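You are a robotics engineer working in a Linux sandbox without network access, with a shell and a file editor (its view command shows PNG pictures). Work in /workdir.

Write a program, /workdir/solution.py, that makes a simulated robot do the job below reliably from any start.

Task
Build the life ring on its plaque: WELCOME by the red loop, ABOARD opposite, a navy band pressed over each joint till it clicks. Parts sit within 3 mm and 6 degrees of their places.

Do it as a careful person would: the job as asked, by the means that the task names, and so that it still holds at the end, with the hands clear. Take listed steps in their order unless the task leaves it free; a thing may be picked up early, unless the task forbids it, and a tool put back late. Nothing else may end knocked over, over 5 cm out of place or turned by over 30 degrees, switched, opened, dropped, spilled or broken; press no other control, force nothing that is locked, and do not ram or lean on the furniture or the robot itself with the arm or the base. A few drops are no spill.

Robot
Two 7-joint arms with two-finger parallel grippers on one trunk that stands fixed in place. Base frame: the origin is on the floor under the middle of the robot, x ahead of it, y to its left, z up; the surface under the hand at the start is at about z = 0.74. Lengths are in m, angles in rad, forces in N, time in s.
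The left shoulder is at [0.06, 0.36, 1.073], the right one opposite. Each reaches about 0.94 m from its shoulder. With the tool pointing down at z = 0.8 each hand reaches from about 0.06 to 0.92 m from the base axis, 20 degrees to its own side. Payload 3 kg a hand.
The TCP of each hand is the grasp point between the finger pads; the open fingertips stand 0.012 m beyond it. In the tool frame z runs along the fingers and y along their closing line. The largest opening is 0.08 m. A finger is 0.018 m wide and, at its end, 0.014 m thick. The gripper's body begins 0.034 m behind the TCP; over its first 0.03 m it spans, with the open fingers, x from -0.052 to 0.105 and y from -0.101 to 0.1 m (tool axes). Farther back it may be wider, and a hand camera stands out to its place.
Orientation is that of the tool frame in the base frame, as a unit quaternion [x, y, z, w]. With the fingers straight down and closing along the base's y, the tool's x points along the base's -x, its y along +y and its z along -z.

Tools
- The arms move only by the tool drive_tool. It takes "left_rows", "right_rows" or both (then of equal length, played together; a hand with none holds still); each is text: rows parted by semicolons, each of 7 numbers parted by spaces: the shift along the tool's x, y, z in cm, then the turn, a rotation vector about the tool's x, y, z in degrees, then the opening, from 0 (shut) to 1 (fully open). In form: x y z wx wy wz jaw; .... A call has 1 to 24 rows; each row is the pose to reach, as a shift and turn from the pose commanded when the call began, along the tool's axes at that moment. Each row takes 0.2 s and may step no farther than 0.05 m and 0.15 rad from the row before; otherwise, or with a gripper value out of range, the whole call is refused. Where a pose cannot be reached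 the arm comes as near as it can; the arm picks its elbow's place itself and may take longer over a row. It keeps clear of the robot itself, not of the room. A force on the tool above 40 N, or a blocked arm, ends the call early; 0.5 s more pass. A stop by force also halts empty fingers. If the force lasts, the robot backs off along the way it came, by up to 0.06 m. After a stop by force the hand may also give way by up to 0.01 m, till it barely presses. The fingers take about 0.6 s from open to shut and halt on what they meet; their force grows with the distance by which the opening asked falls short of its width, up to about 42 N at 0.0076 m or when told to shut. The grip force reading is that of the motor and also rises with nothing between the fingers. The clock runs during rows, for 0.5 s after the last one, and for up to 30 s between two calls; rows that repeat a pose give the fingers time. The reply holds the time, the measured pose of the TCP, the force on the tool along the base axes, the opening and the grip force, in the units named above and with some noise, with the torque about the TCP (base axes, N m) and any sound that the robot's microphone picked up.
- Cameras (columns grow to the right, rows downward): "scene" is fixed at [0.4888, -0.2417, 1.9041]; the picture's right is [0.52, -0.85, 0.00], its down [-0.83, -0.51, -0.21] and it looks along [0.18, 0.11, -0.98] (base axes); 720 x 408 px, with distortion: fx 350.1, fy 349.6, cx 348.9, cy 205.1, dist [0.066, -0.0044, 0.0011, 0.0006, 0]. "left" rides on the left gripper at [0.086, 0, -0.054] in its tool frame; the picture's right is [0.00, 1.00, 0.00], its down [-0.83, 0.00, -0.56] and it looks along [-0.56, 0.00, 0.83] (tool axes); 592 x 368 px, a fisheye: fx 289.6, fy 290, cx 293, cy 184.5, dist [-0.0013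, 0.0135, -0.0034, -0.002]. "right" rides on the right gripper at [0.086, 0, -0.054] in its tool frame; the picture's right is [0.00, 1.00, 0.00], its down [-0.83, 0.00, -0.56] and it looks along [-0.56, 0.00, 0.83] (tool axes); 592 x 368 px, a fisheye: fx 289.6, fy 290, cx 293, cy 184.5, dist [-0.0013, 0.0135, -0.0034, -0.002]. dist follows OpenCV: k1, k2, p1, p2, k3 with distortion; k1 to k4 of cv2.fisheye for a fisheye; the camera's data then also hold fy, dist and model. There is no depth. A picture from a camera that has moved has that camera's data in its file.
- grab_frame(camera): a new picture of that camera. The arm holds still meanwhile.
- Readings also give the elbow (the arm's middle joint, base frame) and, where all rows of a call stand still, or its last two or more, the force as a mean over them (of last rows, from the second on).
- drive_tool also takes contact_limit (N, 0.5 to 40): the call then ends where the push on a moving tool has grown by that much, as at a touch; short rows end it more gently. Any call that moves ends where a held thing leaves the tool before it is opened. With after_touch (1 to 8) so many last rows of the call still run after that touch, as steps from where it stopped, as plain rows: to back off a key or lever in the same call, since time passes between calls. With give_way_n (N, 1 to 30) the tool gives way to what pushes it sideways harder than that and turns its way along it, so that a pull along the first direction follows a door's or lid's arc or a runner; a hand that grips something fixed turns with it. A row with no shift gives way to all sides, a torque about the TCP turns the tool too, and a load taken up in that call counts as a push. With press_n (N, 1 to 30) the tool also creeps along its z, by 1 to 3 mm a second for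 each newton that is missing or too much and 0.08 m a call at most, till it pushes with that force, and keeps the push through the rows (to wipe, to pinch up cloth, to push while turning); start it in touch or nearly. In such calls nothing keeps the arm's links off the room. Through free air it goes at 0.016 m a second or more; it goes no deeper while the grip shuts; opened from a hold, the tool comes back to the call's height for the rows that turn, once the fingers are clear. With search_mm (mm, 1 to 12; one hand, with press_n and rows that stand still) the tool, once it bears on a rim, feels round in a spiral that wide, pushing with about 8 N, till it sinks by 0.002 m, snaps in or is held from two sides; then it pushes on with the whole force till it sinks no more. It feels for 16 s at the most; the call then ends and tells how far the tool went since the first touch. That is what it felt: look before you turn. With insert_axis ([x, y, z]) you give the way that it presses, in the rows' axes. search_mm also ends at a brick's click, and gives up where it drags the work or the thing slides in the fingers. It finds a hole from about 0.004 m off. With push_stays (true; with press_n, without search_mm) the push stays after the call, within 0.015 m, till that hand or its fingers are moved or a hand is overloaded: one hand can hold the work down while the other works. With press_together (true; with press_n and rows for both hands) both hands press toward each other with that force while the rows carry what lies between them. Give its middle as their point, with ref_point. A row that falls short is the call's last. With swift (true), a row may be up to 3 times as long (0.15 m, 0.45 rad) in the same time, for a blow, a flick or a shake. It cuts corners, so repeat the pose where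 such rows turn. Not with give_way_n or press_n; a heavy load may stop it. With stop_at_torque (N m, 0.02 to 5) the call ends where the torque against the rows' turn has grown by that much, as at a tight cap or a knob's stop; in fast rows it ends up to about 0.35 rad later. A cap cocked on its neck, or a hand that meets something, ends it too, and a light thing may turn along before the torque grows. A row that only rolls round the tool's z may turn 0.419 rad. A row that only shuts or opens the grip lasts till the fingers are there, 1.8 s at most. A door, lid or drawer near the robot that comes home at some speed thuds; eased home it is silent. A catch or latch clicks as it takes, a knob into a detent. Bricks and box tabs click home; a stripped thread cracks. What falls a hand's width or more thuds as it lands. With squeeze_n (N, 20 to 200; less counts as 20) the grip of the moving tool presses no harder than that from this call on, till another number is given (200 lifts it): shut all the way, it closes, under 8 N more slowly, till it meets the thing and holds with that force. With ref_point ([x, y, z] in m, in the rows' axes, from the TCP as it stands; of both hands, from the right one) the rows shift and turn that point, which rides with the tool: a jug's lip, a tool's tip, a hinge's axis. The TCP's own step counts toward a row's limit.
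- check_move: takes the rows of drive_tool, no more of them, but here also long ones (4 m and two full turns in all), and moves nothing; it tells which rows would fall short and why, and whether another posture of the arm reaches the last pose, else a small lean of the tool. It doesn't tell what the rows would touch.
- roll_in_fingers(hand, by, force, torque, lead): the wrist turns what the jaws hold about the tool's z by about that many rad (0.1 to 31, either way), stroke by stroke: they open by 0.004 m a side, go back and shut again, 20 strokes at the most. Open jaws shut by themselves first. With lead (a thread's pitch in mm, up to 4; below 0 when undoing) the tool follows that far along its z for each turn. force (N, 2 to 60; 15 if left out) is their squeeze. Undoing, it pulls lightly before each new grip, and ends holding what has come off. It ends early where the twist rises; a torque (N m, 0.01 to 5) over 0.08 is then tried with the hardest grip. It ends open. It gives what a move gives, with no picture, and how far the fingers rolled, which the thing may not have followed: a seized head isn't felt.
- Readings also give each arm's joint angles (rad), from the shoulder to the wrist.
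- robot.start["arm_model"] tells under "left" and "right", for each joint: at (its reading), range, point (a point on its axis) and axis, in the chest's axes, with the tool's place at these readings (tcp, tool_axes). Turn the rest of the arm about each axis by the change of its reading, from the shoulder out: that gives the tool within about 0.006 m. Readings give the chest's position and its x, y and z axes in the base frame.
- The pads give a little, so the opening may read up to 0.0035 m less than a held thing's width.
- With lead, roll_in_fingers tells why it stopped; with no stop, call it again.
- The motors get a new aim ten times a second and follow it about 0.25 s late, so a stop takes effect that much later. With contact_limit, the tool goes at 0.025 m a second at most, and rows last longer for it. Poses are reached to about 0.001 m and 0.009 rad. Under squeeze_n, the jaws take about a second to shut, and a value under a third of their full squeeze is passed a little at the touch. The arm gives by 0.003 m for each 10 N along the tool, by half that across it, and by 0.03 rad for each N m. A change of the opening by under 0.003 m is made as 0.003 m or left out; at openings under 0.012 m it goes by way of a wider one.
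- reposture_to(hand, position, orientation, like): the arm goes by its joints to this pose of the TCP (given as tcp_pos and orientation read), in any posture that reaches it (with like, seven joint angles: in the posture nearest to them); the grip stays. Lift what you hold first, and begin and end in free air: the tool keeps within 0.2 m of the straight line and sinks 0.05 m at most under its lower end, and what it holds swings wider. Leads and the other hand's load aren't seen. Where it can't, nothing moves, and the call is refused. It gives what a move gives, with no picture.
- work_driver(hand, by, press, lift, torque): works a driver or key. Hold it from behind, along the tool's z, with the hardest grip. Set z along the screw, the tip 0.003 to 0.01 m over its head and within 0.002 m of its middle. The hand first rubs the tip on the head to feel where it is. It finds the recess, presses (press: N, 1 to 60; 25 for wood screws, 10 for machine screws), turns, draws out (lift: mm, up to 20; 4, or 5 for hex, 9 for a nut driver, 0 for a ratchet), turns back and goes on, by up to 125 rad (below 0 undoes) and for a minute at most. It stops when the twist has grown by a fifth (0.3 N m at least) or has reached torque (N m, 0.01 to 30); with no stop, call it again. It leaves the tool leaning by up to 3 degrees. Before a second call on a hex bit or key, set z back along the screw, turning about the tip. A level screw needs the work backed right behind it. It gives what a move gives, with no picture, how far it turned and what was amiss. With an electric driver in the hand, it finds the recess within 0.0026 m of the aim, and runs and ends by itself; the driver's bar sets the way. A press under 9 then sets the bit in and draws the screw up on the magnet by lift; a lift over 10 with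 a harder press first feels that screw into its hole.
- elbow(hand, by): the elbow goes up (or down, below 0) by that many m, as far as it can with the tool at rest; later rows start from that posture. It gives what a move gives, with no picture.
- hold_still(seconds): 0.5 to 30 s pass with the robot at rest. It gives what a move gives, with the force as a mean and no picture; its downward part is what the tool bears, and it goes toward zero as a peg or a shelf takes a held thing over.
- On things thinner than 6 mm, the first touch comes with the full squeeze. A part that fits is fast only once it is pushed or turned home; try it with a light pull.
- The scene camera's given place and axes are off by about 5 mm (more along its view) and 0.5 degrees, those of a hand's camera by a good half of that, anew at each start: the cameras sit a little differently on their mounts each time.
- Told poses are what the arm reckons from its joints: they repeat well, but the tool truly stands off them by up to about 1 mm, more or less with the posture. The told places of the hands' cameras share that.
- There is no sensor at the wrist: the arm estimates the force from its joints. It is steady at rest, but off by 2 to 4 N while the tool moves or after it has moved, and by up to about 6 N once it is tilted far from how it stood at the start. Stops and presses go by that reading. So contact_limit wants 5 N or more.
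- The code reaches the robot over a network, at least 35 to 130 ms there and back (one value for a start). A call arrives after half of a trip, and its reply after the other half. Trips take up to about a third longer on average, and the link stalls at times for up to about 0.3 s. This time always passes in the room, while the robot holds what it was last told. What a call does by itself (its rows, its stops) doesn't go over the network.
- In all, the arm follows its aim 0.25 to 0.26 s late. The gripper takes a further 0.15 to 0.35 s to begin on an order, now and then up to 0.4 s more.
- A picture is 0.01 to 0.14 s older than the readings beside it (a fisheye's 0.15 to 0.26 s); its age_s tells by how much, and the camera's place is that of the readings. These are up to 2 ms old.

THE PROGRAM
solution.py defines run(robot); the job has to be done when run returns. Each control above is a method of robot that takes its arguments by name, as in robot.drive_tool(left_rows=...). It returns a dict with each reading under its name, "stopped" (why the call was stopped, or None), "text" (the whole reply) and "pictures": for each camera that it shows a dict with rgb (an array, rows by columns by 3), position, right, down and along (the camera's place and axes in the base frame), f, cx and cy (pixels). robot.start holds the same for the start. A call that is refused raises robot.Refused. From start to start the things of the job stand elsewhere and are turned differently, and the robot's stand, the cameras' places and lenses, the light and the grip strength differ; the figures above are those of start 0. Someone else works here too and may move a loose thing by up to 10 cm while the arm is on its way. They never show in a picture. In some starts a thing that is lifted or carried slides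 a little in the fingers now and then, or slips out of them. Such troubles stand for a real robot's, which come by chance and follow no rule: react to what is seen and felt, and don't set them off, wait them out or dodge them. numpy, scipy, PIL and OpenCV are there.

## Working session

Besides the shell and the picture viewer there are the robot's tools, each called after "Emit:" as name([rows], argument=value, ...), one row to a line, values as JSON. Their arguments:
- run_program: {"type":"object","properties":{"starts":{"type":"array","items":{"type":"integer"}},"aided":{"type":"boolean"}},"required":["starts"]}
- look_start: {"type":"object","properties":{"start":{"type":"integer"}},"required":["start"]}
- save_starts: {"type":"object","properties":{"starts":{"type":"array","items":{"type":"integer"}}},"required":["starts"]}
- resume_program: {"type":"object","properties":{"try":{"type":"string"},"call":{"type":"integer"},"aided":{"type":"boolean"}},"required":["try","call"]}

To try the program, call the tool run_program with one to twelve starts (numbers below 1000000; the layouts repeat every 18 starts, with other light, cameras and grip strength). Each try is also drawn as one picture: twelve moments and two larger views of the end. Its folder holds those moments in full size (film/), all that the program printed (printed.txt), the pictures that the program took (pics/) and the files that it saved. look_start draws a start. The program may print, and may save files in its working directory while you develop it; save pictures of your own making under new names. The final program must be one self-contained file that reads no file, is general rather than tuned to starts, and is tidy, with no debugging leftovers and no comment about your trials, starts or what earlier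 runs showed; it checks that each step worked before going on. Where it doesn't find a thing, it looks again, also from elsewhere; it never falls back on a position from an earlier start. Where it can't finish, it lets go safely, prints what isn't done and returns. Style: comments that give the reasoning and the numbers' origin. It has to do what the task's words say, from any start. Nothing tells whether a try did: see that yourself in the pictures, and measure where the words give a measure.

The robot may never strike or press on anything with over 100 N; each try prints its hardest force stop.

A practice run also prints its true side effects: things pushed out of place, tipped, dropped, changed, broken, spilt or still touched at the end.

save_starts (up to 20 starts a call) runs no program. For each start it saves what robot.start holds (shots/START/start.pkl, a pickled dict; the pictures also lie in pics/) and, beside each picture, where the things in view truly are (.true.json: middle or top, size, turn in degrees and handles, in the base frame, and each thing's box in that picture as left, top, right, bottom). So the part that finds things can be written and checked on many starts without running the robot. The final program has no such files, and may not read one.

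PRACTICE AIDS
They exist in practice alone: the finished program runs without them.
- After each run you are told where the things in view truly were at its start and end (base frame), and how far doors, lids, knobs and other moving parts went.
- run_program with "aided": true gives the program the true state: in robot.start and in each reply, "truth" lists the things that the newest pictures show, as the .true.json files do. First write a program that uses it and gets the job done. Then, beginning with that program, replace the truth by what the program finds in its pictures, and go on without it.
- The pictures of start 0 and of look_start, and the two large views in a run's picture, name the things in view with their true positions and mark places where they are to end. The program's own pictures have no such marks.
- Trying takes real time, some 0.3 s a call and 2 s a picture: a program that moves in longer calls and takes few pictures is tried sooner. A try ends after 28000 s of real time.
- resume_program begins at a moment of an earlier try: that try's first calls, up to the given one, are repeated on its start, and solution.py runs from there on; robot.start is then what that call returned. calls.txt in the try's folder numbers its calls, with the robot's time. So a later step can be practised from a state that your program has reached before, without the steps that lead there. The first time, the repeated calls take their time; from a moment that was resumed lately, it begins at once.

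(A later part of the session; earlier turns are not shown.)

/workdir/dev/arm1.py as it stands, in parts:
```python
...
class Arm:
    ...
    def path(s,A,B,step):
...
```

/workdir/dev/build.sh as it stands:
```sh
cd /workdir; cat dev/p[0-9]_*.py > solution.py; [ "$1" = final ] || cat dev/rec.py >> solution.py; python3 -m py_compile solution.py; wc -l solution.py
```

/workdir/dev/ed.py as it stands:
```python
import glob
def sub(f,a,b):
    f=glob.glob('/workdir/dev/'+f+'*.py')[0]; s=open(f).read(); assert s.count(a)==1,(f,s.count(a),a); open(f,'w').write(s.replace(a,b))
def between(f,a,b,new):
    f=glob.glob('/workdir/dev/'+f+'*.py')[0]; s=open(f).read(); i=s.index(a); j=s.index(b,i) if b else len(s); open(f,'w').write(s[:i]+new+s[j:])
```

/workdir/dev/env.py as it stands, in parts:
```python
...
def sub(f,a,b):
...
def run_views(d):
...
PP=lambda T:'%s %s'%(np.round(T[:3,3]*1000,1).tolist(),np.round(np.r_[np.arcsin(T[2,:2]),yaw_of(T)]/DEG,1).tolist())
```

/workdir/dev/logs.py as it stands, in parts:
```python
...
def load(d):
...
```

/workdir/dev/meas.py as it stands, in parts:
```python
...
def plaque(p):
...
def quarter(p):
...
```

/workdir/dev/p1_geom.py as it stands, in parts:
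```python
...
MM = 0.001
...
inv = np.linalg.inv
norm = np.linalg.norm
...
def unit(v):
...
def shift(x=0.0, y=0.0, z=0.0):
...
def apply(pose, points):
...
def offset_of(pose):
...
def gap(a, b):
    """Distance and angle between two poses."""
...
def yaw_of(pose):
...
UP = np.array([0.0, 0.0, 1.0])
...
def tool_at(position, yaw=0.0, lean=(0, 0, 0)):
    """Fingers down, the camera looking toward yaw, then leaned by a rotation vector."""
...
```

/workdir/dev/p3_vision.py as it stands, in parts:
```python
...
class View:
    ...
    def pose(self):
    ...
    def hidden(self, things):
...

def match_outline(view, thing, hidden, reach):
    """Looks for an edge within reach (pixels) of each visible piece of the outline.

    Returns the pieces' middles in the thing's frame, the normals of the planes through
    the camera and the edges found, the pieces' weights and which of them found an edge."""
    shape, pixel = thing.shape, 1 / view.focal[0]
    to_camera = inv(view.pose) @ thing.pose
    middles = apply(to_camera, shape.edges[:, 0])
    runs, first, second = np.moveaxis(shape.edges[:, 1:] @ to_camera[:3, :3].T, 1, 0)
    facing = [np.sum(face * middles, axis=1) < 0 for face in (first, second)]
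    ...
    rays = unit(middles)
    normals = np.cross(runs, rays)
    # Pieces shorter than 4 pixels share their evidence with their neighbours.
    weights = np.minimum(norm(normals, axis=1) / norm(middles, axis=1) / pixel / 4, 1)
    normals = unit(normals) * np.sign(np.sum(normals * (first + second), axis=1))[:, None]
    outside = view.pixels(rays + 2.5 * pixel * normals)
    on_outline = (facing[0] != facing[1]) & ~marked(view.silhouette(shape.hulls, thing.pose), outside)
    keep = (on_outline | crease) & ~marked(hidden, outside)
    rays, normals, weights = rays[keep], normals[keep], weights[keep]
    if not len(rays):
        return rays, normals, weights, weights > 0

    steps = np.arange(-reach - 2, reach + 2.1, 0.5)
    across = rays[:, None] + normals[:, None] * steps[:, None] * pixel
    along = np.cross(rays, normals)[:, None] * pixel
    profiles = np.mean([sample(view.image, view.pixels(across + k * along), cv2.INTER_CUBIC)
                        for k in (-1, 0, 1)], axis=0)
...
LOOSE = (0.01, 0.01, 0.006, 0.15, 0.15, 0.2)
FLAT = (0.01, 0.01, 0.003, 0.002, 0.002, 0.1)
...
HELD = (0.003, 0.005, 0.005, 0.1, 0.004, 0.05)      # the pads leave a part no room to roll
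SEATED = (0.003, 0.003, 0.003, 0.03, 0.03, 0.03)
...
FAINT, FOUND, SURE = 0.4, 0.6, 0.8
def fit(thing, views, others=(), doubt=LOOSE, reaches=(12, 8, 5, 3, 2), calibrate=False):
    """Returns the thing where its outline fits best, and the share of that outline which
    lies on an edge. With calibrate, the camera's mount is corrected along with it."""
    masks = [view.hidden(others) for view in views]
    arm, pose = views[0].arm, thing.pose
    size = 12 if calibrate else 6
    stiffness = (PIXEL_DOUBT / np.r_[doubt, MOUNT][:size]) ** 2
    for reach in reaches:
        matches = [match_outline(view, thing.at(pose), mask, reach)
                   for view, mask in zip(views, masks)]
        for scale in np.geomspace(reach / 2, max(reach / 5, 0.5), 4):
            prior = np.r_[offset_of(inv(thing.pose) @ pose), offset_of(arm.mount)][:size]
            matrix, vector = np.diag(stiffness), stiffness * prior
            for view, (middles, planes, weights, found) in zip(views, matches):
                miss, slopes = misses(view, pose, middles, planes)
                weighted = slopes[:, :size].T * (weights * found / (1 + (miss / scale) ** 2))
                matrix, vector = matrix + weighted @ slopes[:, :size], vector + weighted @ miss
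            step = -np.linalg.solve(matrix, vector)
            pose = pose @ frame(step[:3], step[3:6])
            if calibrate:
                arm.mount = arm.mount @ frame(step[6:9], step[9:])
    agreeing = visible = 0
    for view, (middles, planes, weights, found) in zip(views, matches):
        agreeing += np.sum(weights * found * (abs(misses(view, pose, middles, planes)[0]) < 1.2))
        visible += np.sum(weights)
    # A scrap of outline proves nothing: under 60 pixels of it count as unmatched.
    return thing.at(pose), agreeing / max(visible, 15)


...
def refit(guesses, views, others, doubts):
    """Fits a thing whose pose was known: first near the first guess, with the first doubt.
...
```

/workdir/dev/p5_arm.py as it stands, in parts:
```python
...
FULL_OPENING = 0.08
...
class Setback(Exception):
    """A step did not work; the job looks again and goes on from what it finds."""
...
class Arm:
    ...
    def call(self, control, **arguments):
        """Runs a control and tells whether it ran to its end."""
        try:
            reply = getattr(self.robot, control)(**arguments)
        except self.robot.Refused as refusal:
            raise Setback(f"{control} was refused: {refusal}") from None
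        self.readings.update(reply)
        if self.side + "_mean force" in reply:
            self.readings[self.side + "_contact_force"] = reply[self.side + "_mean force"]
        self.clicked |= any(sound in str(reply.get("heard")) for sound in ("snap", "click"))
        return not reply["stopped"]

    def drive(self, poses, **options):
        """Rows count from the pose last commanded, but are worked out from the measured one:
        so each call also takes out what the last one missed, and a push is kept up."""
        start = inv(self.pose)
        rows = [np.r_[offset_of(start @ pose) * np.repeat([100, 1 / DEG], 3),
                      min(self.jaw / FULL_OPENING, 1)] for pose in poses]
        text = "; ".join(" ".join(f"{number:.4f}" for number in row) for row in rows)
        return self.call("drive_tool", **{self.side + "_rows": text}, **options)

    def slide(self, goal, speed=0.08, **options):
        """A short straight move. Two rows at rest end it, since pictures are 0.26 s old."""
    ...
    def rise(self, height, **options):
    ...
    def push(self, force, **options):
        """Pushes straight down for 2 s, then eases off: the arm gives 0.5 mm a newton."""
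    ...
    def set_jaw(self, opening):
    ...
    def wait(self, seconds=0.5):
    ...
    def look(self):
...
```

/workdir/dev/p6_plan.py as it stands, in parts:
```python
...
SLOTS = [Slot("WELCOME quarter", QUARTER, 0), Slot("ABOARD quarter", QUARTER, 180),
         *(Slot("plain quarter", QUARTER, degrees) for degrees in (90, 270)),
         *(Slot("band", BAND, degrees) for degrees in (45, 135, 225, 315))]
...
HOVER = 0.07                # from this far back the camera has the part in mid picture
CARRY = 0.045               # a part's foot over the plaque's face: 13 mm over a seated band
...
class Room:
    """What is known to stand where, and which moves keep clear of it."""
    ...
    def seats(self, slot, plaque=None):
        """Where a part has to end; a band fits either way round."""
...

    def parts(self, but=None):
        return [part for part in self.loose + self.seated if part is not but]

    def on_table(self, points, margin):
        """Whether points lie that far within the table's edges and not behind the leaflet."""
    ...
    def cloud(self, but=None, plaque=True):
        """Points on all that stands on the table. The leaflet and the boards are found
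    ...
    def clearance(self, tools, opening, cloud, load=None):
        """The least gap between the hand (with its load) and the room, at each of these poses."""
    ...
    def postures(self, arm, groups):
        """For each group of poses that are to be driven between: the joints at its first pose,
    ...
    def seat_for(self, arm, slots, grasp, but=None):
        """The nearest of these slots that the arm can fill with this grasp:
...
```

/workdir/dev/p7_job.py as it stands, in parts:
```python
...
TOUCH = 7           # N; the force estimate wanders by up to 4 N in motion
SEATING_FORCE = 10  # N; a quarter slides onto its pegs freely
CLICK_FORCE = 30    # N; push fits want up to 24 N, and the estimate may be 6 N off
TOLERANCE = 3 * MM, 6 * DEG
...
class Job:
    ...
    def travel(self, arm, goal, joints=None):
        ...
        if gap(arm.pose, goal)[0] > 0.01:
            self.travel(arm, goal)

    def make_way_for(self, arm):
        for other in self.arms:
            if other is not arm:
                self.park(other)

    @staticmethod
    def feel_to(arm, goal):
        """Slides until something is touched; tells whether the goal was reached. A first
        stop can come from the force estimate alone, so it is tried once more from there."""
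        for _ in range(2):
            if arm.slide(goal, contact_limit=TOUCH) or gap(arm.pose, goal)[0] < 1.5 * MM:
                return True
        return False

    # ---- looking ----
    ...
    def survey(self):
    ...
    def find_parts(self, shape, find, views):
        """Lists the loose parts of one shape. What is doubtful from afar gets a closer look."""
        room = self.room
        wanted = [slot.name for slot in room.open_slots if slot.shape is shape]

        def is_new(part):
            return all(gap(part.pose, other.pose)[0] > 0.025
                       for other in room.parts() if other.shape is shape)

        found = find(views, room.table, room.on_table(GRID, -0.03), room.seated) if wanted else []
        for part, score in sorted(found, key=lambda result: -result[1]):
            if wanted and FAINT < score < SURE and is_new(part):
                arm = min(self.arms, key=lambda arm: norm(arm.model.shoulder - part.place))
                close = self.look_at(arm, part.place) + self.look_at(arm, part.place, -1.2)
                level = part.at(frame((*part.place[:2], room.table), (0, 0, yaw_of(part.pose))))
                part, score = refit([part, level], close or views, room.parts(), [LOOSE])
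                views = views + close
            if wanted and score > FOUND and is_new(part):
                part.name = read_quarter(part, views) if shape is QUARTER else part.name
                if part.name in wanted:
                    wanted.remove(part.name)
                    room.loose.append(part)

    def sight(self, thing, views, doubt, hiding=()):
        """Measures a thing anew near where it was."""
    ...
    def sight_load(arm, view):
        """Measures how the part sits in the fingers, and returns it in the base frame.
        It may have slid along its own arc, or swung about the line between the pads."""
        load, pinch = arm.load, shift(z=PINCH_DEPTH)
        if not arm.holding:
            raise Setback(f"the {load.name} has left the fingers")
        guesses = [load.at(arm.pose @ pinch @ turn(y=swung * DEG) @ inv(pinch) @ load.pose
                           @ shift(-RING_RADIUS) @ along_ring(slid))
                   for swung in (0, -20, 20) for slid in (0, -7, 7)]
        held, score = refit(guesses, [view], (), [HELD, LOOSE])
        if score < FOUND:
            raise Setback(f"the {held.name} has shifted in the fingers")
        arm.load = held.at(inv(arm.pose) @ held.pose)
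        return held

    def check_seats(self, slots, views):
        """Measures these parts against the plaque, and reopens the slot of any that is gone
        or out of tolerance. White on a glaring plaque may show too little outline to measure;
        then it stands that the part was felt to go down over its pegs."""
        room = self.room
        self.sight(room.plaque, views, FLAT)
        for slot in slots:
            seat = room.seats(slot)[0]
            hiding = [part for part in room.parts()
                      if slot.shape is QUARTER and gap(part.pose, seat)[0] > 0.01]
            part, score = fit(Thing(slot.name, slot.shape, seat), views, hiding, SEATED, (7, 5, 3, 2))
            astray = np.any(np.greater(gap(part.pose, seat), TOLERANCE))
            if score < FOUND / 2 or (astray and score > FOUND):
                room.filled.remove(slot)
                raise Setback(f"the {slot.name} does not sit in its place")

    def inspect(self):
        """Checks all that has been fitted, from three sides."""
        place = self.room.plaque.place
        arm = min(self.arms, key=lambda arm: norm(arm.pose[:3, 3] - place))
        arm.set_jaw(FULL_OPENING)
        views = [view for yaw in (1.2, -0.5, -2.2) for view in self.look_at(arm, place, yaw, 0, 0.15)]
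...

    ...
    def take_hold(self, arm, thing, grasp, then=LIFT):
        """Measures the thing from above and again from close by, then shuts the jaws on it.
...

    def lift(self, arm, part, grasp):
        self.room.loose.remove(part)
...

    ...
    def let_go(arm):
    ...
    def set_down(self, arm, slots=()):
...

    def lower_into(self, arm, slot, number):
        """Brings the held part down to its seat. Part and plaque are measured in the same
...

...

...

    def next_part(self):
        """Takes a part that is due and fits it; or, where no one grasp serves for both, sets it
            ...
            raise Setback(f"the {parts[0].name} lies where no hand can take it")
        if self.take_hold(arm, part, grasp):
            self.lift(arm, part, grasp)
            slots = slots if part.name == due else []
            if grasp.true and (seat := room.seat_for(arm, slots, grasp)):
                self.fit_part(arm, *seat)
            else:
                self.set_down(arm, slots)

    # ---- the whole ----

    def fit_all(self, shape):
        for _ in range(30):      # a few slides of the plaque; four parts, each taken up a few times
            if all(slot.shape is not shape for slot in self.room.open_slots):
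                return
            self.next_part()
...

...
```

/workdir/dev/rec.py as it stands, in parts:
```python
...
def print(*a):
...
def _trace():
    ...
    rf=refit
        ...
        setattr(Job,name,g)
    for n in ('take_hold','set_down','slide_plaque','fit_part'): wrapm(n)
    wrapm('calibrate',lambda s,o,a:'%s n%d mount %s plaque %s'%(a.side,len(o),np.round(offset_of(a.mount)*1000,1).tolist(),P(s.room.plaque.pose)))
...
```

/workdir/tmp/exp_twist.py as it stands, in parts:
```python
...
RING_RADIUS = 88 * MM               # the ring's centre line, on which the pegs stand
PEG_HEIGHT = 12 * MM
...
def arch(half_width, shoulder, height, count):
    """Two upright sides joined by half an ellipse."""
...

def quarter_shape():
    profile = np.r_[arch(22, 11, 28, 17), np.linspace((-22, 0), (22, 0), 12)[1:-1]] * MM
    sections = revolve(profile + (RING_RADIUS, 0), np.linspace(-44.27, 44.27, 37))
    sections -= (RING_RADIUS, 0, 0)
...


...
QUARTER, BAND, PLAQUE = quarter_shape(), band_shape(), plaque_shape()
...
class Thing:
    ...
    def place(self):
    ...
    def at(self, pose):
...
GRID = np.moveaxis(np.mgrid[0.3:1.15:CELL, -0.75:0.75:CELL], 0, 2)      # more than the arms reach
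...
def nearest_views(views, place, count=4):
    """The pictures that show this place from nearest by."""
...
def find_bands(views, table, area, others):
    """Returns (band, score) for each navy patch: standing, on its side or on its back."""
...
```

```bash
cd /workdir; grep -n '' runs/014_start20/trace.txt | sed -n '/take_hold.*band/,$p' | grep -v 'refit plaque 0.[89]' | sed 's/survey -> \(.\{150\}\).*/survey \1/; s/ drive_tool//; s/stopped in row//; s/    refit//' | cut -c1-190 | head -100
```

```text
63:[190 272s] take_hold left band cost 0.4
64: band 0.91 d=[0.4, -0.5, 1.5, -0.1, 0.5, -0.1] [607.7, 256.6, 745.5] [9.8, 0.1, 106.6]
65: band 0.90 d=[0.0, 0.1, -0.1, 0.3, 0.0, -0.1] [607.6, 256.6, 745.4] [9.7, 0.5, 106.5]
66: band(held) 0.98 d=[0.1, -0.5, 0.3, 0.2, -0.0, -0.0] 
67:[201 289s] fit_part left band  135
68: band(held) 0.93 d=[-0.0, -0.0, -0.0, 0.1, 0.0, 0.1] 
69: plaque 1.00 d=[-0.1, 0.1, 0.4, 0.0, -0.0, -0.1] 
70: band(held) 0.93 d=[0.0, -0.0, -0.0, -0.1, 0.0, 0.1] 
71: plaque 1.00 d=[0.1, 0.1, 0.3, 0.0, -0.0, -0.0] 
72:  [208 300s]  3 (left hand): TOUCH {'heard': 'snap'}
73:  [209 300s]  1 (left hand): TOUCH 
74:  [210 301s]  2 (left hand): TOUCH 
75:Looking again: the band has left the fingers.
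76:[238 333s] survey ba[462.0, 155.2, 754.2] [-0.9, 0.0, 136.1]; ba[740.2, -212.6, 748.1] [0.3, -0.1, 44.3]; ba[752.0, 268.2, 743.5] [-10.9, -0.7, 20.1]; ba[599.8, -142.5,
78:    seat WELCOME n3 0.99 0.2mm 0.6deg
79:    seat ABOARD  n3 1.00 0.6mm 0.2deg
80:    seat plain q n3 1.00 0.7mm 0.6deg
81:    seat plain q n3 1.00 0.7mm 0.5deg
82:[247 352s] take_hold left band cost 1.2
83: band 0.96 d=[-0.5, -0.5, -0.4, 0.6, -2.6, -0.4] [462.7, 155.2, 753.8] [1.7, 0.7, 135.7]
84: band 1.00 d=[1.2, -1.6, 0.6, -3.1, -6.1, 0.9] [463.0, 157.1, 754.4] [7.8, -2.5, 136.3]
85: band(held) 0.57 d=[-0.1, 2.1, 0.6, 0.2, -0.0, -4.3] 
86:Looking again: the band has shifted in the fingers.
87:[258 371s] set_down left
88:  [261 376s]  4 (left hand): TOUCH 
89:[288 407s] survey ba[739.8, -212.9, 748.5] [-0.8, 0.3, 44.2]; ba[751.5, 268.0, 744.8] [-10.5, 0.2, 20.1]; ba[599.8, -142.5, 744.6] [-7.7, 0.4, 141.9]; ba[418.3, 257.5, 
91:    seat WELCOME n3 0.99 0.9mm 0.4deg
92:    seat ABOARD  n3 0.31 7.2mm 2.4deg
93:    seat plain q n3 1.00 0.7mm 0.4deg
94:    seat plain q n3 1.00 1.3mm 0.5deg
95:[297 428s] take_hold left band cost 0.0
96: band 0.90 d=[-0.6, 0.9, 2.9, 1.6, 6.3, 1.2] [418.7, 256.4, 746.3] [-0.1, 3.1, 151.5]
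97: band 0.81 d=[-0.5, -1.0, -0.6, -1.1, 7.3, -1.1] [419.6, 257.0, 745.6] [-7.4, 2.0, 150.5]
98: band(held) 0.63 d=[-0.2, 0.5, 0.1, -0.2, 0.0, -0.2] 
99:[307 446s] fit_part left band  135
100: band(held) 0.63 d=[-0.4, -0.1, 0.1, -4.5, 0.3, -1.7] 
102:  [312 456s]  2 (left hand): TOUCH 
103: band(held) 0.61 d=[0.2, -0.7, -0.4, -0.7, -0.0, 0.4] 
105:  [314 458s]  1 (left hand): TOUCH 
106:  [315 459s]  1 (left hand): TOUCH 
107:  [316 460s]  1 (left hand): TOUCH 
108: band(held) 0.70 d=[0.0, 1.0, 0.5, 1.2, -3.1, 1.9] 
110:  [318 462s]  1 (left hand): TOUCH 
111:  [319 463s]  1 (left hand): TOUCH 
112:  [320 464s]  1 (left hand): TOUCH 
113: band(held) 0.70 d=[0.0, -0.2, -0.1, -0.2, -0.0, 0.2] 
115:  [322 466s]  1 (left hand): TOUCH 
116:  [323 467s]  1 (left hand): TOUCH 
117:  [324 484s]  {'the left tool went since the first touch': '[-0.0011, 0.0026, 0.0]'}
118:  [326 486s]  1 (left hand): TOUCH 
119: band(held) 0.67 d=[0.0, -0.1, -0.0, 0.2, -0.0, 0.2] 
121:  [328 488s]  1 (left hand): TOUCH 
122:  [329 489s]  1 (left hand): TOUCH 
123:  [330 506s]  {'the left tool went since the first touch': '[-0.0012, 0.0031, -0.0001]'}
124:Looking again: the band does not go down into its place.
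125:[332 508s] set_down left
126:  [334 512s]  5 (left hand): TOUCH 
127:[362 547s] survey ba[739.5, -212.9, 748.8] [-1.2, 0.2, 44.4]; ba[420.5, 257.9, 740.3] [-0.4, -0.4, 149.1]; ba[751.6, 267.9, 744.1] [-10.6, -0.9, 19.9]; ba[599.7, -142.7
129:    seat WELCOME n3 0.99 0.2mm 0.4deg
130:    seat ABOARD  n3 0.38 8.0mm 2.3deg
131:    seat plain q n3 1.00 0.6mm 0.5deg
132:    seat plain q n3 1.00 0.7mm 1.4deg
133:[371 566s] take_hold left band cost 0.0
134: band 0.98 d=[-1.0, -0.2, 0.6, 1.1, -0.1, -0.5] [421.5, 257.5, 740.9] [-0.3, 0.7, 148.6]
135: band 0.90 d=[0.2, 0.1, -0.0, 0.1, 0.0, -0.2] [421.3, 257.6, 740.9] [-0.4, 0.8, 148.5]
136: band(held) 0.91 d=[0.2, -0.5, 0.3, -0.3, -0.0, 0.4] 
137:[381 583s] fit_part left band  135
138: band(held) 0.89 d=[-0.0, 0.0, 0.0, -0.1, -0.0, -0.3] 
139: plaque 1.00 d=[0.1, 0.2, 1.2, 0.0, -0.0, -0.2] 
140: band(held) 0.87 d=[0.0, -0.0, -0.0, -0.1, -0.0, 0.2] 
141: plaque 1.00 d=[-0.1, 0.1, 0.1, 0.0, -0.0, 0.0] 
142:  [396 609s]  4 (left hand): TOUCH 
143:  [refused] 35 is not a number from 1 to 30
144:Looking again: was refused: 35 is not a number from 1 to 30.
145:[424 642s] survey ba[739.9, -212.8, 748.6] [0.6, 0.1, 44.5]; ba[751.9, 267.9, 743.6] [-10.8, -0.5, 19.8]; ba[599.6, -142.8, 744.7] [-9.6, 0.4, 141.9]; ba[461.8, 156.1, 
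146: plaque 1.00 d=[0.5, 0.7, 0.1, 0.0, -0.0, 0.1] 
147:    seat WELCOME n3 0.99 0.5mm 0.5deg
148:    seat ABOARD  n3 1.00 0.8mm 0.2deg
149:    seat plain q n3 1.00 0.6mm 0.7deg
150:    seat plain q n3 1.00 0.7mm 0.7deg
151:[433 660s] take_hold left band cost 1.2
152: band 0.62 d=[0.4, -1.6, 3.9, -8.8, -1.5, 2.8] [462.4, 157.7, 757.9] [-3.2, -8.7, 139.1]
153: band 0.78 d=[1.5, 14.1, 6.3, 20.0, 2.0, -6.3] [451.3, 147.7, 762.0] [-5.4, 10.8, 131.4]
154:  [442 676s]  3 (left hand): the held thing left the tool 
155:Looking again: the band has left the fingers.
156: band 0.36 d=[1.0, 5.8, 3.5, 12.9, -3.8, 0.7] [806.7, -510.4, 768.9] [1.7, 5.0, -178.8]
157: band 0.29 d=[-1.6, -5.4, 5.9, -11.5, -0.8, -0.7] [696.8, -508.3, 769.0] [1.5, -8.5, -2.6]
158:[482 732s] survey -> ba[740.5, -212.8, 748.0] [-0.0, -0.4, 44.7]; ba[751.9, 267.9, 743.9] [-11.1, -1.7, 20.2]; ba[600.3, -142.7, 744.2] [-10.1, 0.2, 142.0]
159: plaque 1.00 d=[0.2, 0.4, -0.3, 0.0, -0.0, -0.0] 
160:    seat WELCOME n3 0.99 0.3mm 0.2deg
161:    seat ABOARD  n3 0.92 0.3mm 0.1deg
162:    seat plain q n3 1.00 0.7mm 0.5deg
163:    seat plain q n3 0.92 0.7mm 0.5deg
164:[492 747s] take_hold right band cost 0.4
165: band 0.91 d=[-0.1, 0.5, 1.6, 0.2, 0.5, 0.2] [599.9, -143.0, 745.7] [-10.6, 0.5, 142.2]
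166: band 0.95 d=[-0.2, -0.1, -0.1, 0.3, 0.9, -0.5] [600.1, -143.0, 745.6] [-11.5, 0.6, 141.6]
167: band(held) 0.98 d=[0.6, -0.2, 0.6, -0.3, -0.1, -0.3] 
168:[503 765s] fit_part right band  225
169: band(held) 0.98 d=[0.0, -0.1, -0.0, -0.1, -0.1, 0.1] 
171: band(held) 0.82 d=[-0.0, 0.2, 0.1, 0.1, -0.0, 0.0] 
```

View /workdir/runs/014_start20/film.png

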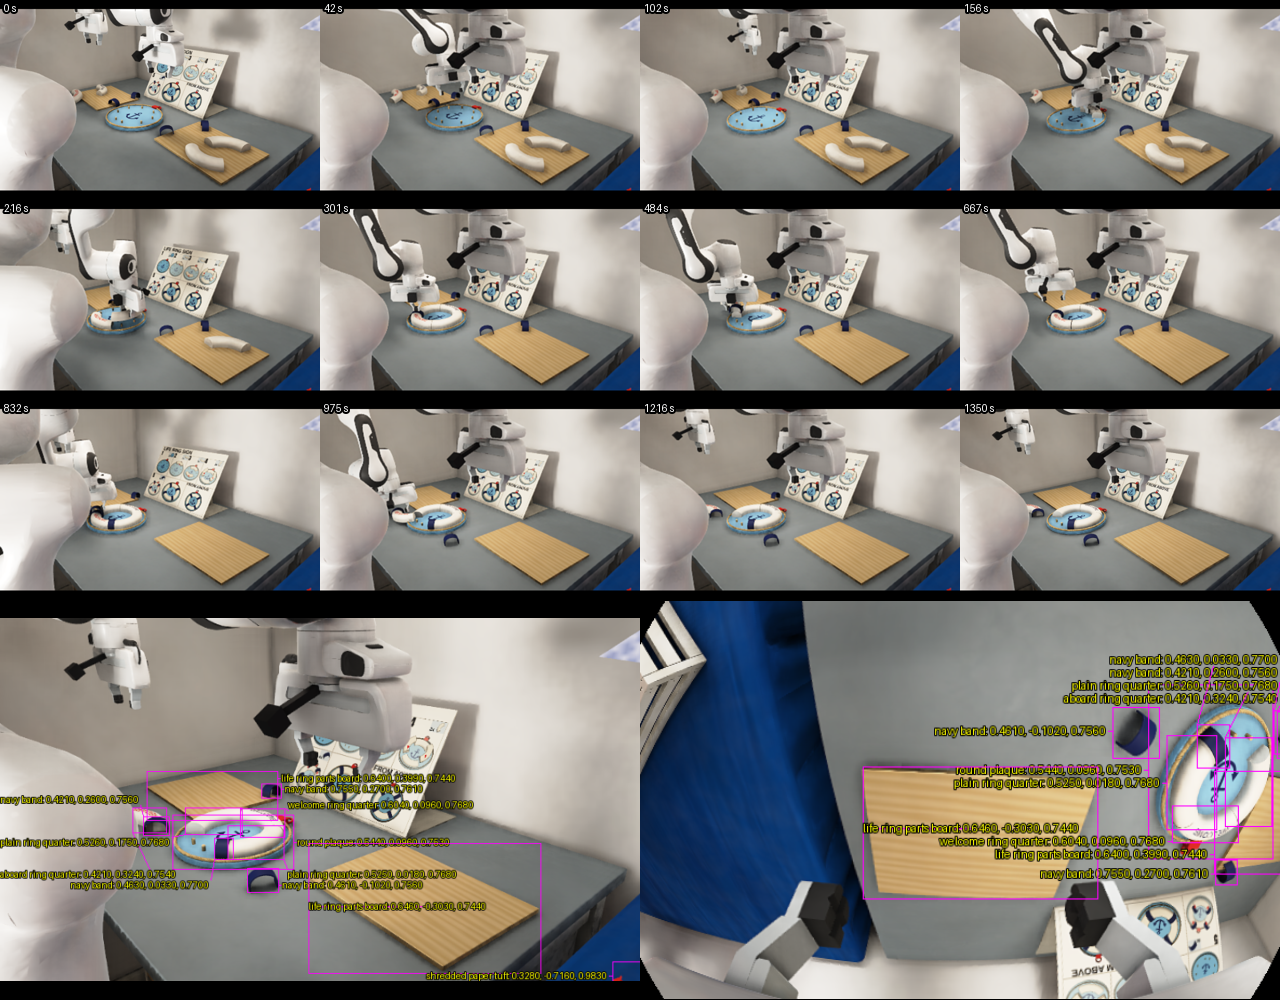

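```bash
cd /workdir && python3 tmp/calls.py '014_start20' 205 213; echo; python3 tmp/calls.py '014_start20' 254 258; echo;  python3 tmp/calls.py '014_start20' 388 397; echo; python3 tmp/calls.py '014_start20' 439 442;  grep -n '' runs/014_start20/trace.txt | sed -n '172,215p' | grep -v 'refit plaque \|seat .* [01].[09]' | sed 's/survey -> \(.\{150\}\).*/survey \1/; s/ drive_tool//; s/stopped in row//; s/    refit//' | cut -c1-150
```

```text
205 drive l [0.4622, 0.1576, 0.8104] 0.0517 39.8 [-0.39, 0.64, -1.04] []  
206 drive l [0.4621, 0.1571, 0.7918] 0.0517 40.4 [-0.49, 0.97, 0.15] ['contact_limit']  
207 pic left
208 drive l [0.4641, 0.1566, 0.798] 0.0036 0.0 [-0.28, 0.07, 2.73] ['contact_limit'] stopped in row 3 (left hand): the force on the tool changed by as much snap
209 drive l [0.4641, 0.157, 0.7982] 0.0 31.0 [0.2, 0.8, -0.3] ['contact_limit'] stopped in row 1 (left hand): the force on the tool changed by as much 
210 drive l [0.464, 0.157, 0.7982] 0.0 31.5 [-0.3, 1.5, 0.0] ['contact_limit'] stopped in row 2 (left hand): the force on the tool changed by as much 
211 pic left
212 drive l [0.464, 0.157, 0.7982] 0.0141 0.1 [-0.52, 1.19, -1.21] []  
213 drive l [0.4643, 0.1576, 0.868] 0.0141 0.1 [0.35, 0.52, -1.41] []  

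254 drive l [0.464, 0.1551, 0.7773] 0.068 0.0 [-1.66, 0.74, -2.04] ['contact_limit']  
255 drive l [0.4639, 0.1552, 0.7774] 0.051 39.5 [-1.84, 0.95, -2.1] []  
256 drive l [0.4643, 0.1551, 0.8253] 0.051 39.8 [-1.07, 0.52, -1.73] []  
257 pic left
258 drive l [0.4643, 0.1551, 0.8252] 0.051 40.2 [-0.94, 0.59, -1.62] []  

388 drive l [0.4622, 0.157, 0.7887] 0.0519 40.2 [0.04, -0.18, -1.54] ['contact_limit']  
389 drive l [0.4627, 0.1572, 0.7739] 0.0519 40.4 [0.89, -0.81, -1.93] ['contact_limit']  
390 drive l [0.4635, 0.1569, 0.7736] 0.0519 39.8 [-5.28, 3.1, 26.52] ['press_n']  
391 drive l [0.4624, 0.157, 0.775] 0.0519 39.9 [1.21, -0.77, -1.4] []  
392 drive l [0.4624, 0.157, 0.775] 0.0657 0.0 [1.14, -0.42, -1.02] []  
393 drive l [0.4626, 0.1562, 0.8448] 0.0657 0.1 [-0.74, 0.46, -1.69] []  
394 drive l [0.4626, 0.1562, 0.8448] 0.0 28.1 [-0.7, 0.48, -1.8] []  
395 drive l [0.4617, 0.1565, 0.8152] 0.0 29.2 [-0.35, -0.78, -0.7] []  
396 drive l [0.4617, 0.1566, 0.7983] 0.0 28.9 [-0.64, 0.31, 1.5] ['contact_limit'] stopped in row 4 (left hand): the force on the tool changed by as much 
397 drive_tool 35 is not a number from 1 to 30

439 pic left
440 drive l [0.453, 0.1526, 0.7847] 0.0676 0.0 [-0.06, -0.62, -0.14] ['contact_limit']  
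441 drive l [0.4535, 0.1527, 0.7876] 0.0449 39.0 [0.41, 0.25, 4.74] []  
442 drive l [0.453, 0.1527, 0.8154] 0.0 22.8 [-0.2, -0.1, -1.9] [] stopped in row 3 (left hand): the held thing left the tool; the comman 
173:  [512 778s]  {'heard': 'snap'}
176:[516 782s] take_hold right band cost 0.0
177: band 1.00 d=[-0.3, 0.4, 1.7, 0.7, 0.1, -0.5] [740.0, -212.7, 749.7] [-0.1, 0.3, 44.2]
178: band 0.98 d=[0.1, -0.2, 0.2, 0.1, -0.1, 0.0] [740.2, -212.8, 749.9] [-0.1, 0.4, 44.2]
179: band(held) 1.00 d=[0.3, -0.2, 0.6, 0.2, 0.0, 0.0] 
180:[526 797s] fit_part right band  135
181: band(held) 1.00 d=[0.9, 0.0, -8.8, 1.8, -5.1, -0.1] 
183:  [531 804s]  3 (right hand): TOUCH 
184: band(held) 0.76 d=[-0.1, -0.4, -0.2, -0.1, -0.0, -0.1] 
186:  [533 806s]  2 (right hand): TOUCH 
187:  [534 807s]  1 (right hand): TOUCH 
188:  [535 808s]  3 (right hand): TOUCH 
189: band(held) 0.79 d=[0.1, 0.4, 0.1, 0.3, 0.0, 0.1] 
191:  [537 810s]  2 (right hand): TOUCH 
192:  [538 811s]  1 (right hand): TOUCH 
193:  [539 812s]  3 (right hand): TOUCH 
194: band(held) 0.72 d=[-0.2, -1.3, -0.6, -0.4, -1.3, -0.8] 
196:  [541 814s]  2 (right hand): TOUCH 
197:  [542 815s]  1 (right hand): TOUCH 
198:  [543 832s]  {'the right tool went since the first touch': '[-0.0016, -0.002, 0.0003]'}
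199:  [545 834s]  3 (right hand): TOUCH 
200: band(held) 0.71 d=[0.3, 1.6, 0.3, 1.6, 0.0, 0.2] 
202:  [547 837s]  2 (right hand): TOUCH 
203:  [548 838s]  1 (right hand): TOUCH 
204:  [549 855s]  {'the right tool went since the first touch': '[0.0001, -0.0049, 0.0002]'}
205:Looking again: the band does not go down into its place.
206:[551 857s] set_down right
207:[581 895s] survey -> ba[460.3, -102.1, 740.0] [0.1, 0.1, 155.0]; ba[751.8, 268.0, 744.6] [-9.9, -0.6, 20.1]; ba[464.2, 154.3, 754.4] [0.3, 0.5, 13
208:[581 895s] take_hold left band cost 0.4
209: band 1.00 d=[-0.1, -0.1, 0.2, 1.9, -0.5, -0.9] [464.3, 154.3, 754.6] [0.8, 2.5, 136.9]
210: band 0.79 d=[1.1, -1.7, 0.9, -5.3, -5.7, 2.0] [464.7, 156.3, 755.4] [6.5, -2.9, 138.6]
211: band(held) 0.57 d=[-0.6, 2.8, -0.0, 3.5, 0.0, 0.2] 
212:Looking again: the band has shifted in the fingers.
213:[592 920s] set_down left
214:  [594 925s]  4 (left hand): TOUCH 
215:[621 957s] survey -> ba[460.1, -102.0, 739.8] [-0.4, 0.4, 154.6]; ba[752.0, 268.1, 743.6] [-11.2, -0.9, 19.8]; ba[419.5, 256.8, 745.6] [0.5, 2.4, 
```

```bash
cd /workdir && cat > tmp/tr.sh <<'E'
# usage: tr.sh rundir pattern before after
grep -B$3 -A$4 "$2" /workdir/runs/$1/trace.txt | grep -v 'refit plaque [01].[089]\|seat .* [01].[09]' | sed 's/survey -> .*/survey/; s/ drive_tool//; s/stopped in row//; s/    refit//' | cut -c1-170
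E
sh tmp/tr.sh 014_start23 Looking 3 2; echo; sh tmp/tr.sh 014_start24 Looking 3 2; grep -h 'held' runs/014_start2[1-5]/trace.txt | awk -F'[][,]' '{m=0; for(i=2;i<=7;i++){v=$i<0?-$i:$i; if(v>m)m=v}; if(m>3.5)print}' | cut -c10-80
```

```text
 WELCOME 1.00 d=[0.0, -0.1, -0.1, -0.2, 0.2, 0.0] [772.9, 450.6, 749.2] [-0.5, 0.1, -137.8]
  [72 121s]  5 (left hand): the held thing left the tool 
 WELCOME(held) 0.40 d=[-3.7, 21.7, -6.2, 17.2, 1.1, -1.1] 
Looking again: the WELCOME quarter has shifted in the fingers.
[74 124s] set_down left
[104 163s] survey
--
  [183 282s]  6 (right hand): the held thing left the tool 
 plain q(held) 1.00 d=[0.2, -0.1, -49.6, 0.2, -0.0, -1.3] 
[184 282s] fit_part right plain quarter  90
Looking again: the plain quarter has left the fingers.
[213 320s] survey
[213 320s] take_hold right plain quarter cost 0.0

 WELCOME 0.94 d=[-0.4, 1.2, 2.3, 0.6, 0.2, 0.0] [829.4, 525.3, 750.2] [0.2, 0.4, 134.9]
 WELCOME 0.96 d=[0.4, -0.3, -0.2, -0.1, 0.0, -0.1] [829.3, 525.8, 750.0] [0.2, 0.2, 134.8]
  [88 153s]  4 (left hand): the held thing left the tool 
Looking again: the WELCOME quarter has left the fingers.
[117 190s] survey
[117 190s] take_hold left WELCOME quarter cost 1.8
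--
 WELCOME(held) 0.80 d=[0.8, 0.5, 0.2, 0.5, 0.0, 0.0] 
[127 215s] fit_part left WELCOME quarter  0
  [128 218s reposture_to] stopped (left hand): the held thing left the tool 
Looking again: the left arm was stopped on its way.
[155 252s] survey
[155 252s] take_hold left WELCOME quarter cost 0.0
--
 WELCOME 0.98 d=[-0.0, -0.2, -0.2, -0.0, -0.1, 0.0] [834.9, 350.8, 749.9] [0.6, 0.1, 101.6]
  [164 278s]  6 (left hand): the held thing left the tool 
 WELCOME(held) 0.54 d=[-13.7, 44.9, -25.3, 51.1, -3.4, -10.5] 
Looking again: the WELCOME quarter has shifted in the fingers.
[166 281s] set_down left
[195 322s] survey
--
  [275 459s]  5 (right hand): the held thing left the tool 
 plain q(held) 1.00 d=[-7.7, 6.7, -56.4, 0.4, -0.0, 8.0] 
[276 459s] fit_part right plain quarter  90
Looking again: the plain quarter has left the fingers.
[305 499s] survey
[305 499s] take_hold right plain quarter cost 2.0
 band(held) 0.86 d=[1.1, 0.5, -0.5, 0.3, -7.5, 2.0] 
s drive_tool] stopped in row 5 (left hand): the held thing left the too
 WELCOME(held) 0.40 d=[-3.7, 21.7, -6.2, 17.2, 1.1, -1.1] 
 plain q(held) 1.00 d=[0.2, -0.1, -49.6, 0.2, -0.0, -1.3] 
 band(held) 0.98 d=[-0.1, 0.1, -7.7, 0.5, 0.0, -0.4] 
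s drive_tool] stopped in row 4 (left hand): the held thing left the too
 WELCOME(held) 0.54 d=[-13.7, 44.9, -25.3, 51.1, -3.4, -10.5] 
 plain q(held) 1.00 d=[-7.7, 6.7, -56.4, 0.4, -0.0, 8.0] 
 plain q(held) 0.93 d=[0.4, -2.3, -1.6, 1.2, -4.9, -1.4] 
 band(held) 0.94 d=[-0.8, 0.0, -6.0, 1.6, 5.3, -0.8] 
```

```bash
cd /workdir
cat > tmp/e.py <<'E'
import sys; sys.path.insert(0,'dev')
from ed import *
sub('p5','''        return not reply["stopped"]
''','''        if "left the tool" in str(reply["stopped"]):
            self.wait(1)      # the fingers are still shutting
            if not self.holding:
                raise Setback(f"something slipped from the {self.side} hand")
        return not reply["stopped"]
''')
# depth-aware hiding
sub('p2','''def quarter_shape():
    profile = np.r_[arch(22, 11, 28, 17), np.linspace((-22, 0), (22, 0), 12)[1:-1]] * MM
''','''def in_quarter(points):
    """Whether points lie within a quarter; the sizes are those of quarter_shape."""
    x, y, z = np.moveaxis(points + (RING_RADIUS, 0, 0), -1, 0)
    across, up = (np.hypot(x, y) - RING_RADIUS) / (22 * MM), (z - 11 * MM) / (17 * MM)
    return (abs(y) < x) & (z > 0) & (np.hypot(across, np.maximum(up, 0)) < 1)


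def quarter_shape():
    profile = np.r_[arch(22, 11, 28, 17), np.linspace((-22, 0), (22, 0), 12)[1:-1]] * MM
''')
sub('p3','''def match_outline(view, thing, hidden, reach):
''','''def behind(points, eye, quarter):
    """Which points a quarter hides from an eye; rays are followed for its width and more."""
    points, eye = apply(inv(quarter.pose), points), apply(inv(quarter.pose), eye)
    inside = in_quarter(points + unit(eye - points) * np.arange(0, 0.08, 3 * MM)[:, None, None])
    return inside.any(axis=0) & ~inside[0]


def match_outline(view, thing, hidden, reach, quarters=()):
''')
sub('p3','''    rays, normals, weights = rays[keep]''','''    for quarter in quarters:
        keep[keep] = ~behind(apply(view.pose, middles[keep]), view.pose[:3, 3], quarter)
    rays, normals, weights = rays[keep]''')
sub('p3','''    masks = [view.hidden(others) for view in views]
''','''    # Where other things show, an outline is hidden or too faint; but a band stands out
    # against a quarter wherever it is in front.
    quarters = [other for other in others if thing.shape is BAND and other.shape is QUARTER
                and norm(other.place - thing.place) < 0.14]
    masks = [view.hidden([other for other in others if other not in quarters]) for view in views]
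''')
sub('p3','thing.at(pose), mask, reach)','thing.at(pose), mask, reach, quarters)')
sub('p7','''    @staticmethod
    def sight_load(arm, view):''','''    def sight_load(self, arm, view):''')
sub('p7','''        held, score = refit(guesses, [view], (), [HELD, LOOSE])
''','''        others = self.room.seated if load.shape is BAND else ()
        held, score = refit(guesses, [view], others, [HELD, LOOSE])
''')
between('p7','    def check_seats','    def inspect','''    def sight_seat(self, slot, views):
        """The part in that slot as these pictures show it, and its score."""
        seat = self.room.seats(slot)[0]
        others = [part for part in self.room.parts() if gap(part.pose, seat)[0] > 0.01]
        return fit(Thing(slot.name, slot.shape, seat), views, others, SEATED, (7, 5, 3, 2))

    def check_seats(self, slots, views):
        """Measures these parts against the plaque, and reopens the slot of any that is gone
        (the bare place scores up to 0.4) or out of tolerance."""
        room = self.room
        self.sight(room.plaque, views, FLAT)
        for slot in slots:
            part, score = self.sight_seat(slot, views)
            astray = np.any(np.greater(gap(part.pose, room.seats(slot)[0]), TOLERANCE))
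            if score < 0.5 or (astray and score > FOUND):
                room.filled.remove(slot)
                raise Setback(f"the {slot.name} does not sit in its place")

''')
sub('p7','''        wanted = [slot.name for slot in room.open_slots if slot.shape is shape]

''','''        slots = [slot for slot in room.open_slots if slot.shape is shape]
        wanted = [slot.name for slot in slots]

''')
sub('p7','''room.seated) if wanted else []
''','''room.seated) if wanted else []
        in_slots = (self.sight_seat(slot, nearest_views(views, room.plaque.place)) for slot in slots)
        found += [(part, score) for part, score in in_slots if score > FOUND]
''')
sub('p6','''    def parts(self, but=None):''','''    def seat_under(self, part, slots):
        """The slot and seat number into which a part has fallen, or None. A band can lie
        some way along the ring."""
        for slot in slots:
            for number, seat in enumerate(self.seats(slot)):
                if np.all(abs(offset_of(inv(seat) @ part.pose)) < (0.005, 0.012, 0.004, 0.2, 0.2, 0.25)):
                    return slot, number
        return None

    def parts(self, but=None):''')
between('p7','    def lift(','    @staticmethod\n    def let_go','''    def lift(self, arm):
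        lowest = apply(arm.pose, arm.load.cloud)[:, 2].min()
        arm.rise(max(self.room.plaque.place[2] + CARRY - lowest, 0.03))
        self.sight_load(arm, arm.look())

''')
between('p7','    def lower_into','    def next_part','''    def sight_over_plaque(self, arm):
        """Part and plaque are measured in one picture, so the errors of camera and arm cancel."""
        view = arm.look()
        self.sight(self.room.plaque, [view], FLAT, [self.sight_load(arm, view)])

    def lower_into(self, arm, slot, number):
        """Brings the held part down to its seat; the pegs allow 0.8 mm."""
        room = self.room

        def over_seat(height):
            return room.seats(slot)[number] @ shift(z=height) @ inv(arm.load.pose)

        def posture():
            way = [over_seat(CARRY), over_seat(0), over_seat(0) @ shift(z=-HOVER)]
            joints = room.postures(arm, [way])[0]
            gaps = room.clearance(way, arm.width, room.cloud(plaque=False))
            if np.isnan(joints[0]) or gaps.min() < MM:
                raise Setback(f"the {slot.name} cannot be fitted as it sits in the fingers")
            return joints

        self.travel(arm, over_seat(CARRY), posture())
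        arm.wait()
        self.sight_over_plaque(arm)
        posture()
        arm.slide(over_seat(0.035))        # lined up while still over its neighbours
        for attempt in range(4):
            arm.slide(over_seat(PEG_HEIGHT + 5 * MM), contact_limit=TOUCH)
            self.sight_over_plaque(arm)
            posture()
            arm.slide(over_seat(PEG_HEIGHT + 3 * MM), contact_limit=TOUCH)
            if not arm.slide(over_seat(0), contact_limit=TOUCH) and attempt >= 2 and arm.holding:
                arm.push(SEATING_FORCE, search_mm=3)        # sight alone has failed twice
            if arm.clicked or (arm.holding and (arm.pose - over_seat(0))[2, 3] < PEG_HEIGHT / 3):
                return
        raise Setback(f"the {slot.name} does not go down into its place")

    def press_with_fingertips(self, arm, slot):
        """For a band that slid up between the pads: shut fingers push on its crown."""
        seat = self.room.seats(slot)[0]
        arm.set_jaw(0)
        arm.slide(tool_at(seat[:3, 3] + 0.06 * UP, yaw_of(arm.pose)))
        arm.rise(-0.018, contact_limit=TOUCH)        # tips 12 mm long, crown 32 mm high
        arm.push(CLICK_FORCE)
        arm.rise(0.045)
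        arm.set_jaw(FULL_OPENING)

    def press_home(self, arm, slot):
        arm.push(CLICK_FORCE if slot.shape is BAND else SEATING_FORCE)
        self.let_go(arm)
        if slot.shape is BAND and not arm.clicked:
            self.press_with_fingertips(arm, slot)

    def fit_part(self, arm, slot, number):
        self.lower_into(arm, slot, number)
        self.press_home(arm, slot)
        if slot.shape is BAND and not arm.clicked:
            raise Setback("the band did not click")
        self.room.filled.append(slot)
        self.check_seats([slot], [arm.look()])

    def fit_in_place(self, arm, slot, number):
        """For a part that has fallen into its slot. A band may have clicked as the fingers shut
        over it, and would bring the ring along if lifted. So it is only lined up and pressed;
        if it then stays silent, it was fast already."""
        self.sight_over_plaque(arm)
        arm.slide(self.room.seats(slot)[number] @ inv(arm.load.pose), contact_limit=TOUCH)
        self.press_home(arm, slot)
        self.room.filled.append(slot)
        self.check_seats([slot], [arm.look()])

''')
between('p7','        if self.take_hold(arm, part, grasp):\n            self.lift','    # ---- the whole','''        if self.take_hold(arm, part, grasp):
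            room.loose.remove(part)
            arm.load, arm.clicked = part.at(inv(grasp.shut)), False
            slots = slots if part.name == due else []
            if seat := room.seat_under(part, slots):
                self.fit_in_place(arm, *seat)
                return
            self.lift(arm)
            if grasp.true and (seat := room.seat_for(arm, slots, grasp)):
                self.fit_part(arm, *seat)
            else:
                self.set_down(arm, slots)

''')
sub('rec',"'slide_plaque','fit_part')","'slide_plaque','fit_part','fit_in_place')")
E
python3 tmp/e.py && sh dev/build.sh && cat > tmp/u5.py <<'E'
exec(open('/workdir/dev/env.py').read())
arms,V=run_views('014_start20')
for lo,hi,nf in ((213,238,4),(398,424,4),(444,468,4),(556,581,4)):
    W=[v for v in V if lo<v.n<=hi]
    job=Job.__new__(Job); job.arms=list(arms.values()); job.room=Room(job.arms); job.room.filled=SLOTS[:4]+([SLOTS[6]] if lo>500 else []); job.overlook=lambda:W; job.look_at=lambda *a:print('L') or []
    t0=time.time(); job.survey(); print(len(W),[PP(t.pose) for t in job.room.loose],'%.1fs'%(time.time()-t0))
    print('  ',[(np.round(t.place*1000).tolist(),round(float(s),2)) for t,s in find_bands(W,0.74,job.room.on_table(GRID,-0.03),job.room.seated)])
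    print('  ',[round(float(job.sight_seat(s,nearest_views(W,job.room.plaque.place))[1]),2) for s in SLOTS])
E
python3 tmp/u5.py
```

```text
1689 solution.py
8 ['[740.2, -212.6, 748.1] [0.3, -0.1, 44.3]', '[462.1, 155.5, 754.2] [-0.1, 0.5, 136.3]', '[751.9, 268.2, 743.7] [-11.0, -0.6, 20.0]', '[599.8, -142.5, 744.3] [-9.4, 0.4, 142.3]'] 7.9s
   [([752.0, 268.0, 744.0], 0.94), ([600.0, -142.0, 744.0], 0.93), ([740.0, -213.0, 748.0], 1.0), ([462.0, 155.0, 754.0], 0.99), ([836.0, -515.0, 766.0], 0.43), ([650.0, -504.0, 770.0], 0.46), ([325.0, -489.0, 771.0], 0.45), ([773.0, -503.0, 774.0], 0.46)]
   [0.99, 1.0, 1.0, 1.0, 0.42, 0.99, 0.16, 0.17]
8 ['[739.9, -212.8, 748.5] [0.5, 0.0, 44.3]', '[751.9, 267.9, 743.7] [-10.8, -0.5, 19.9]', '[461.3, 156.0, 754.5] [-0.1, 0.7, 135.5]', '[599.7, -142.8, 744.7] [-9.8, 0.3, 142.0]'] 7.3s
   [([752.0, 268.0, 744.0], 0.95), ([600.0, -143.0, 745.0], 0.93), ([740.0, -213.0, 749.0], 0.97), ([461.0, 156.0, 754.0], 0.94), ([860.0, -513.0, 740.0], 0.4), ([315.0, -495.0, 788.0], 0.34), ([638.0, -501.0, 769.0], 0.45), ([757.0, -522.0, 721.0], 0.41)]
   [0.98, 0.98, 0.98, 0.99, 0.18, 0.94, 0.2, 0.18]
7 ['[740.3, -212.7, 748.3] [-0.3, -0.1, 44.7]', '[751.9, 267.9, 743.9] [-11.1, -1.8, 20.3]', '[600.3, -142.7, 744.4] [-10.2, 0.4, 141.7]', '[461.6, 155.8, 754.5] [-0.3, 0.2, 135.7]'] 7.1s
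   [([659.0, -530.0, 752.0], 0.35), ([876.0, -507.0, 769.0], 0.39), ([505.0, -527.0, 753.0], 0.36), ([807.0, -503.0, 770.0], 0.43), ([752.0, 268.0, 744.0], 0.95), ([600.0, -143.0, 744.0], 0.91), ([740.0, -213.0, 748.0], 0.98), ([886.0, -515.0, 734.0], 0.36)]
   [0.99, 0.98, 1.0, 0.99, 0.18, 0.9, 0.22, 0.17]
8 ['[464.1, 154.2, 754.3] [0.1, 0.6, 137.7]', '[460.4, -102.2, 740.0] [0.1, 0.1, 155.0]', '[751.8, 268.0, 744.6] [-10.0, -0.7, 20.1]'] 7.3s
   [([460.0, -102.0, 740.0], 0.96), ([752.0, 268.0, 745.0], 0.94), ([324.0, -489.0, 794.0], 0.31), ([464.0, 154.0, 754.0], 0.96), ([846.0, -510.0, 734.0], 0.3), ([673.0, -522.0, 722.0], 0.43), ([780.0, -521.0, 721.0], 0.39), ([462.0, 31.0, 754.0], 0.91)]
   [0.99, 1.0, 0.99, 1.0, 0.21, 0.97, 0.94, 0.19]
```

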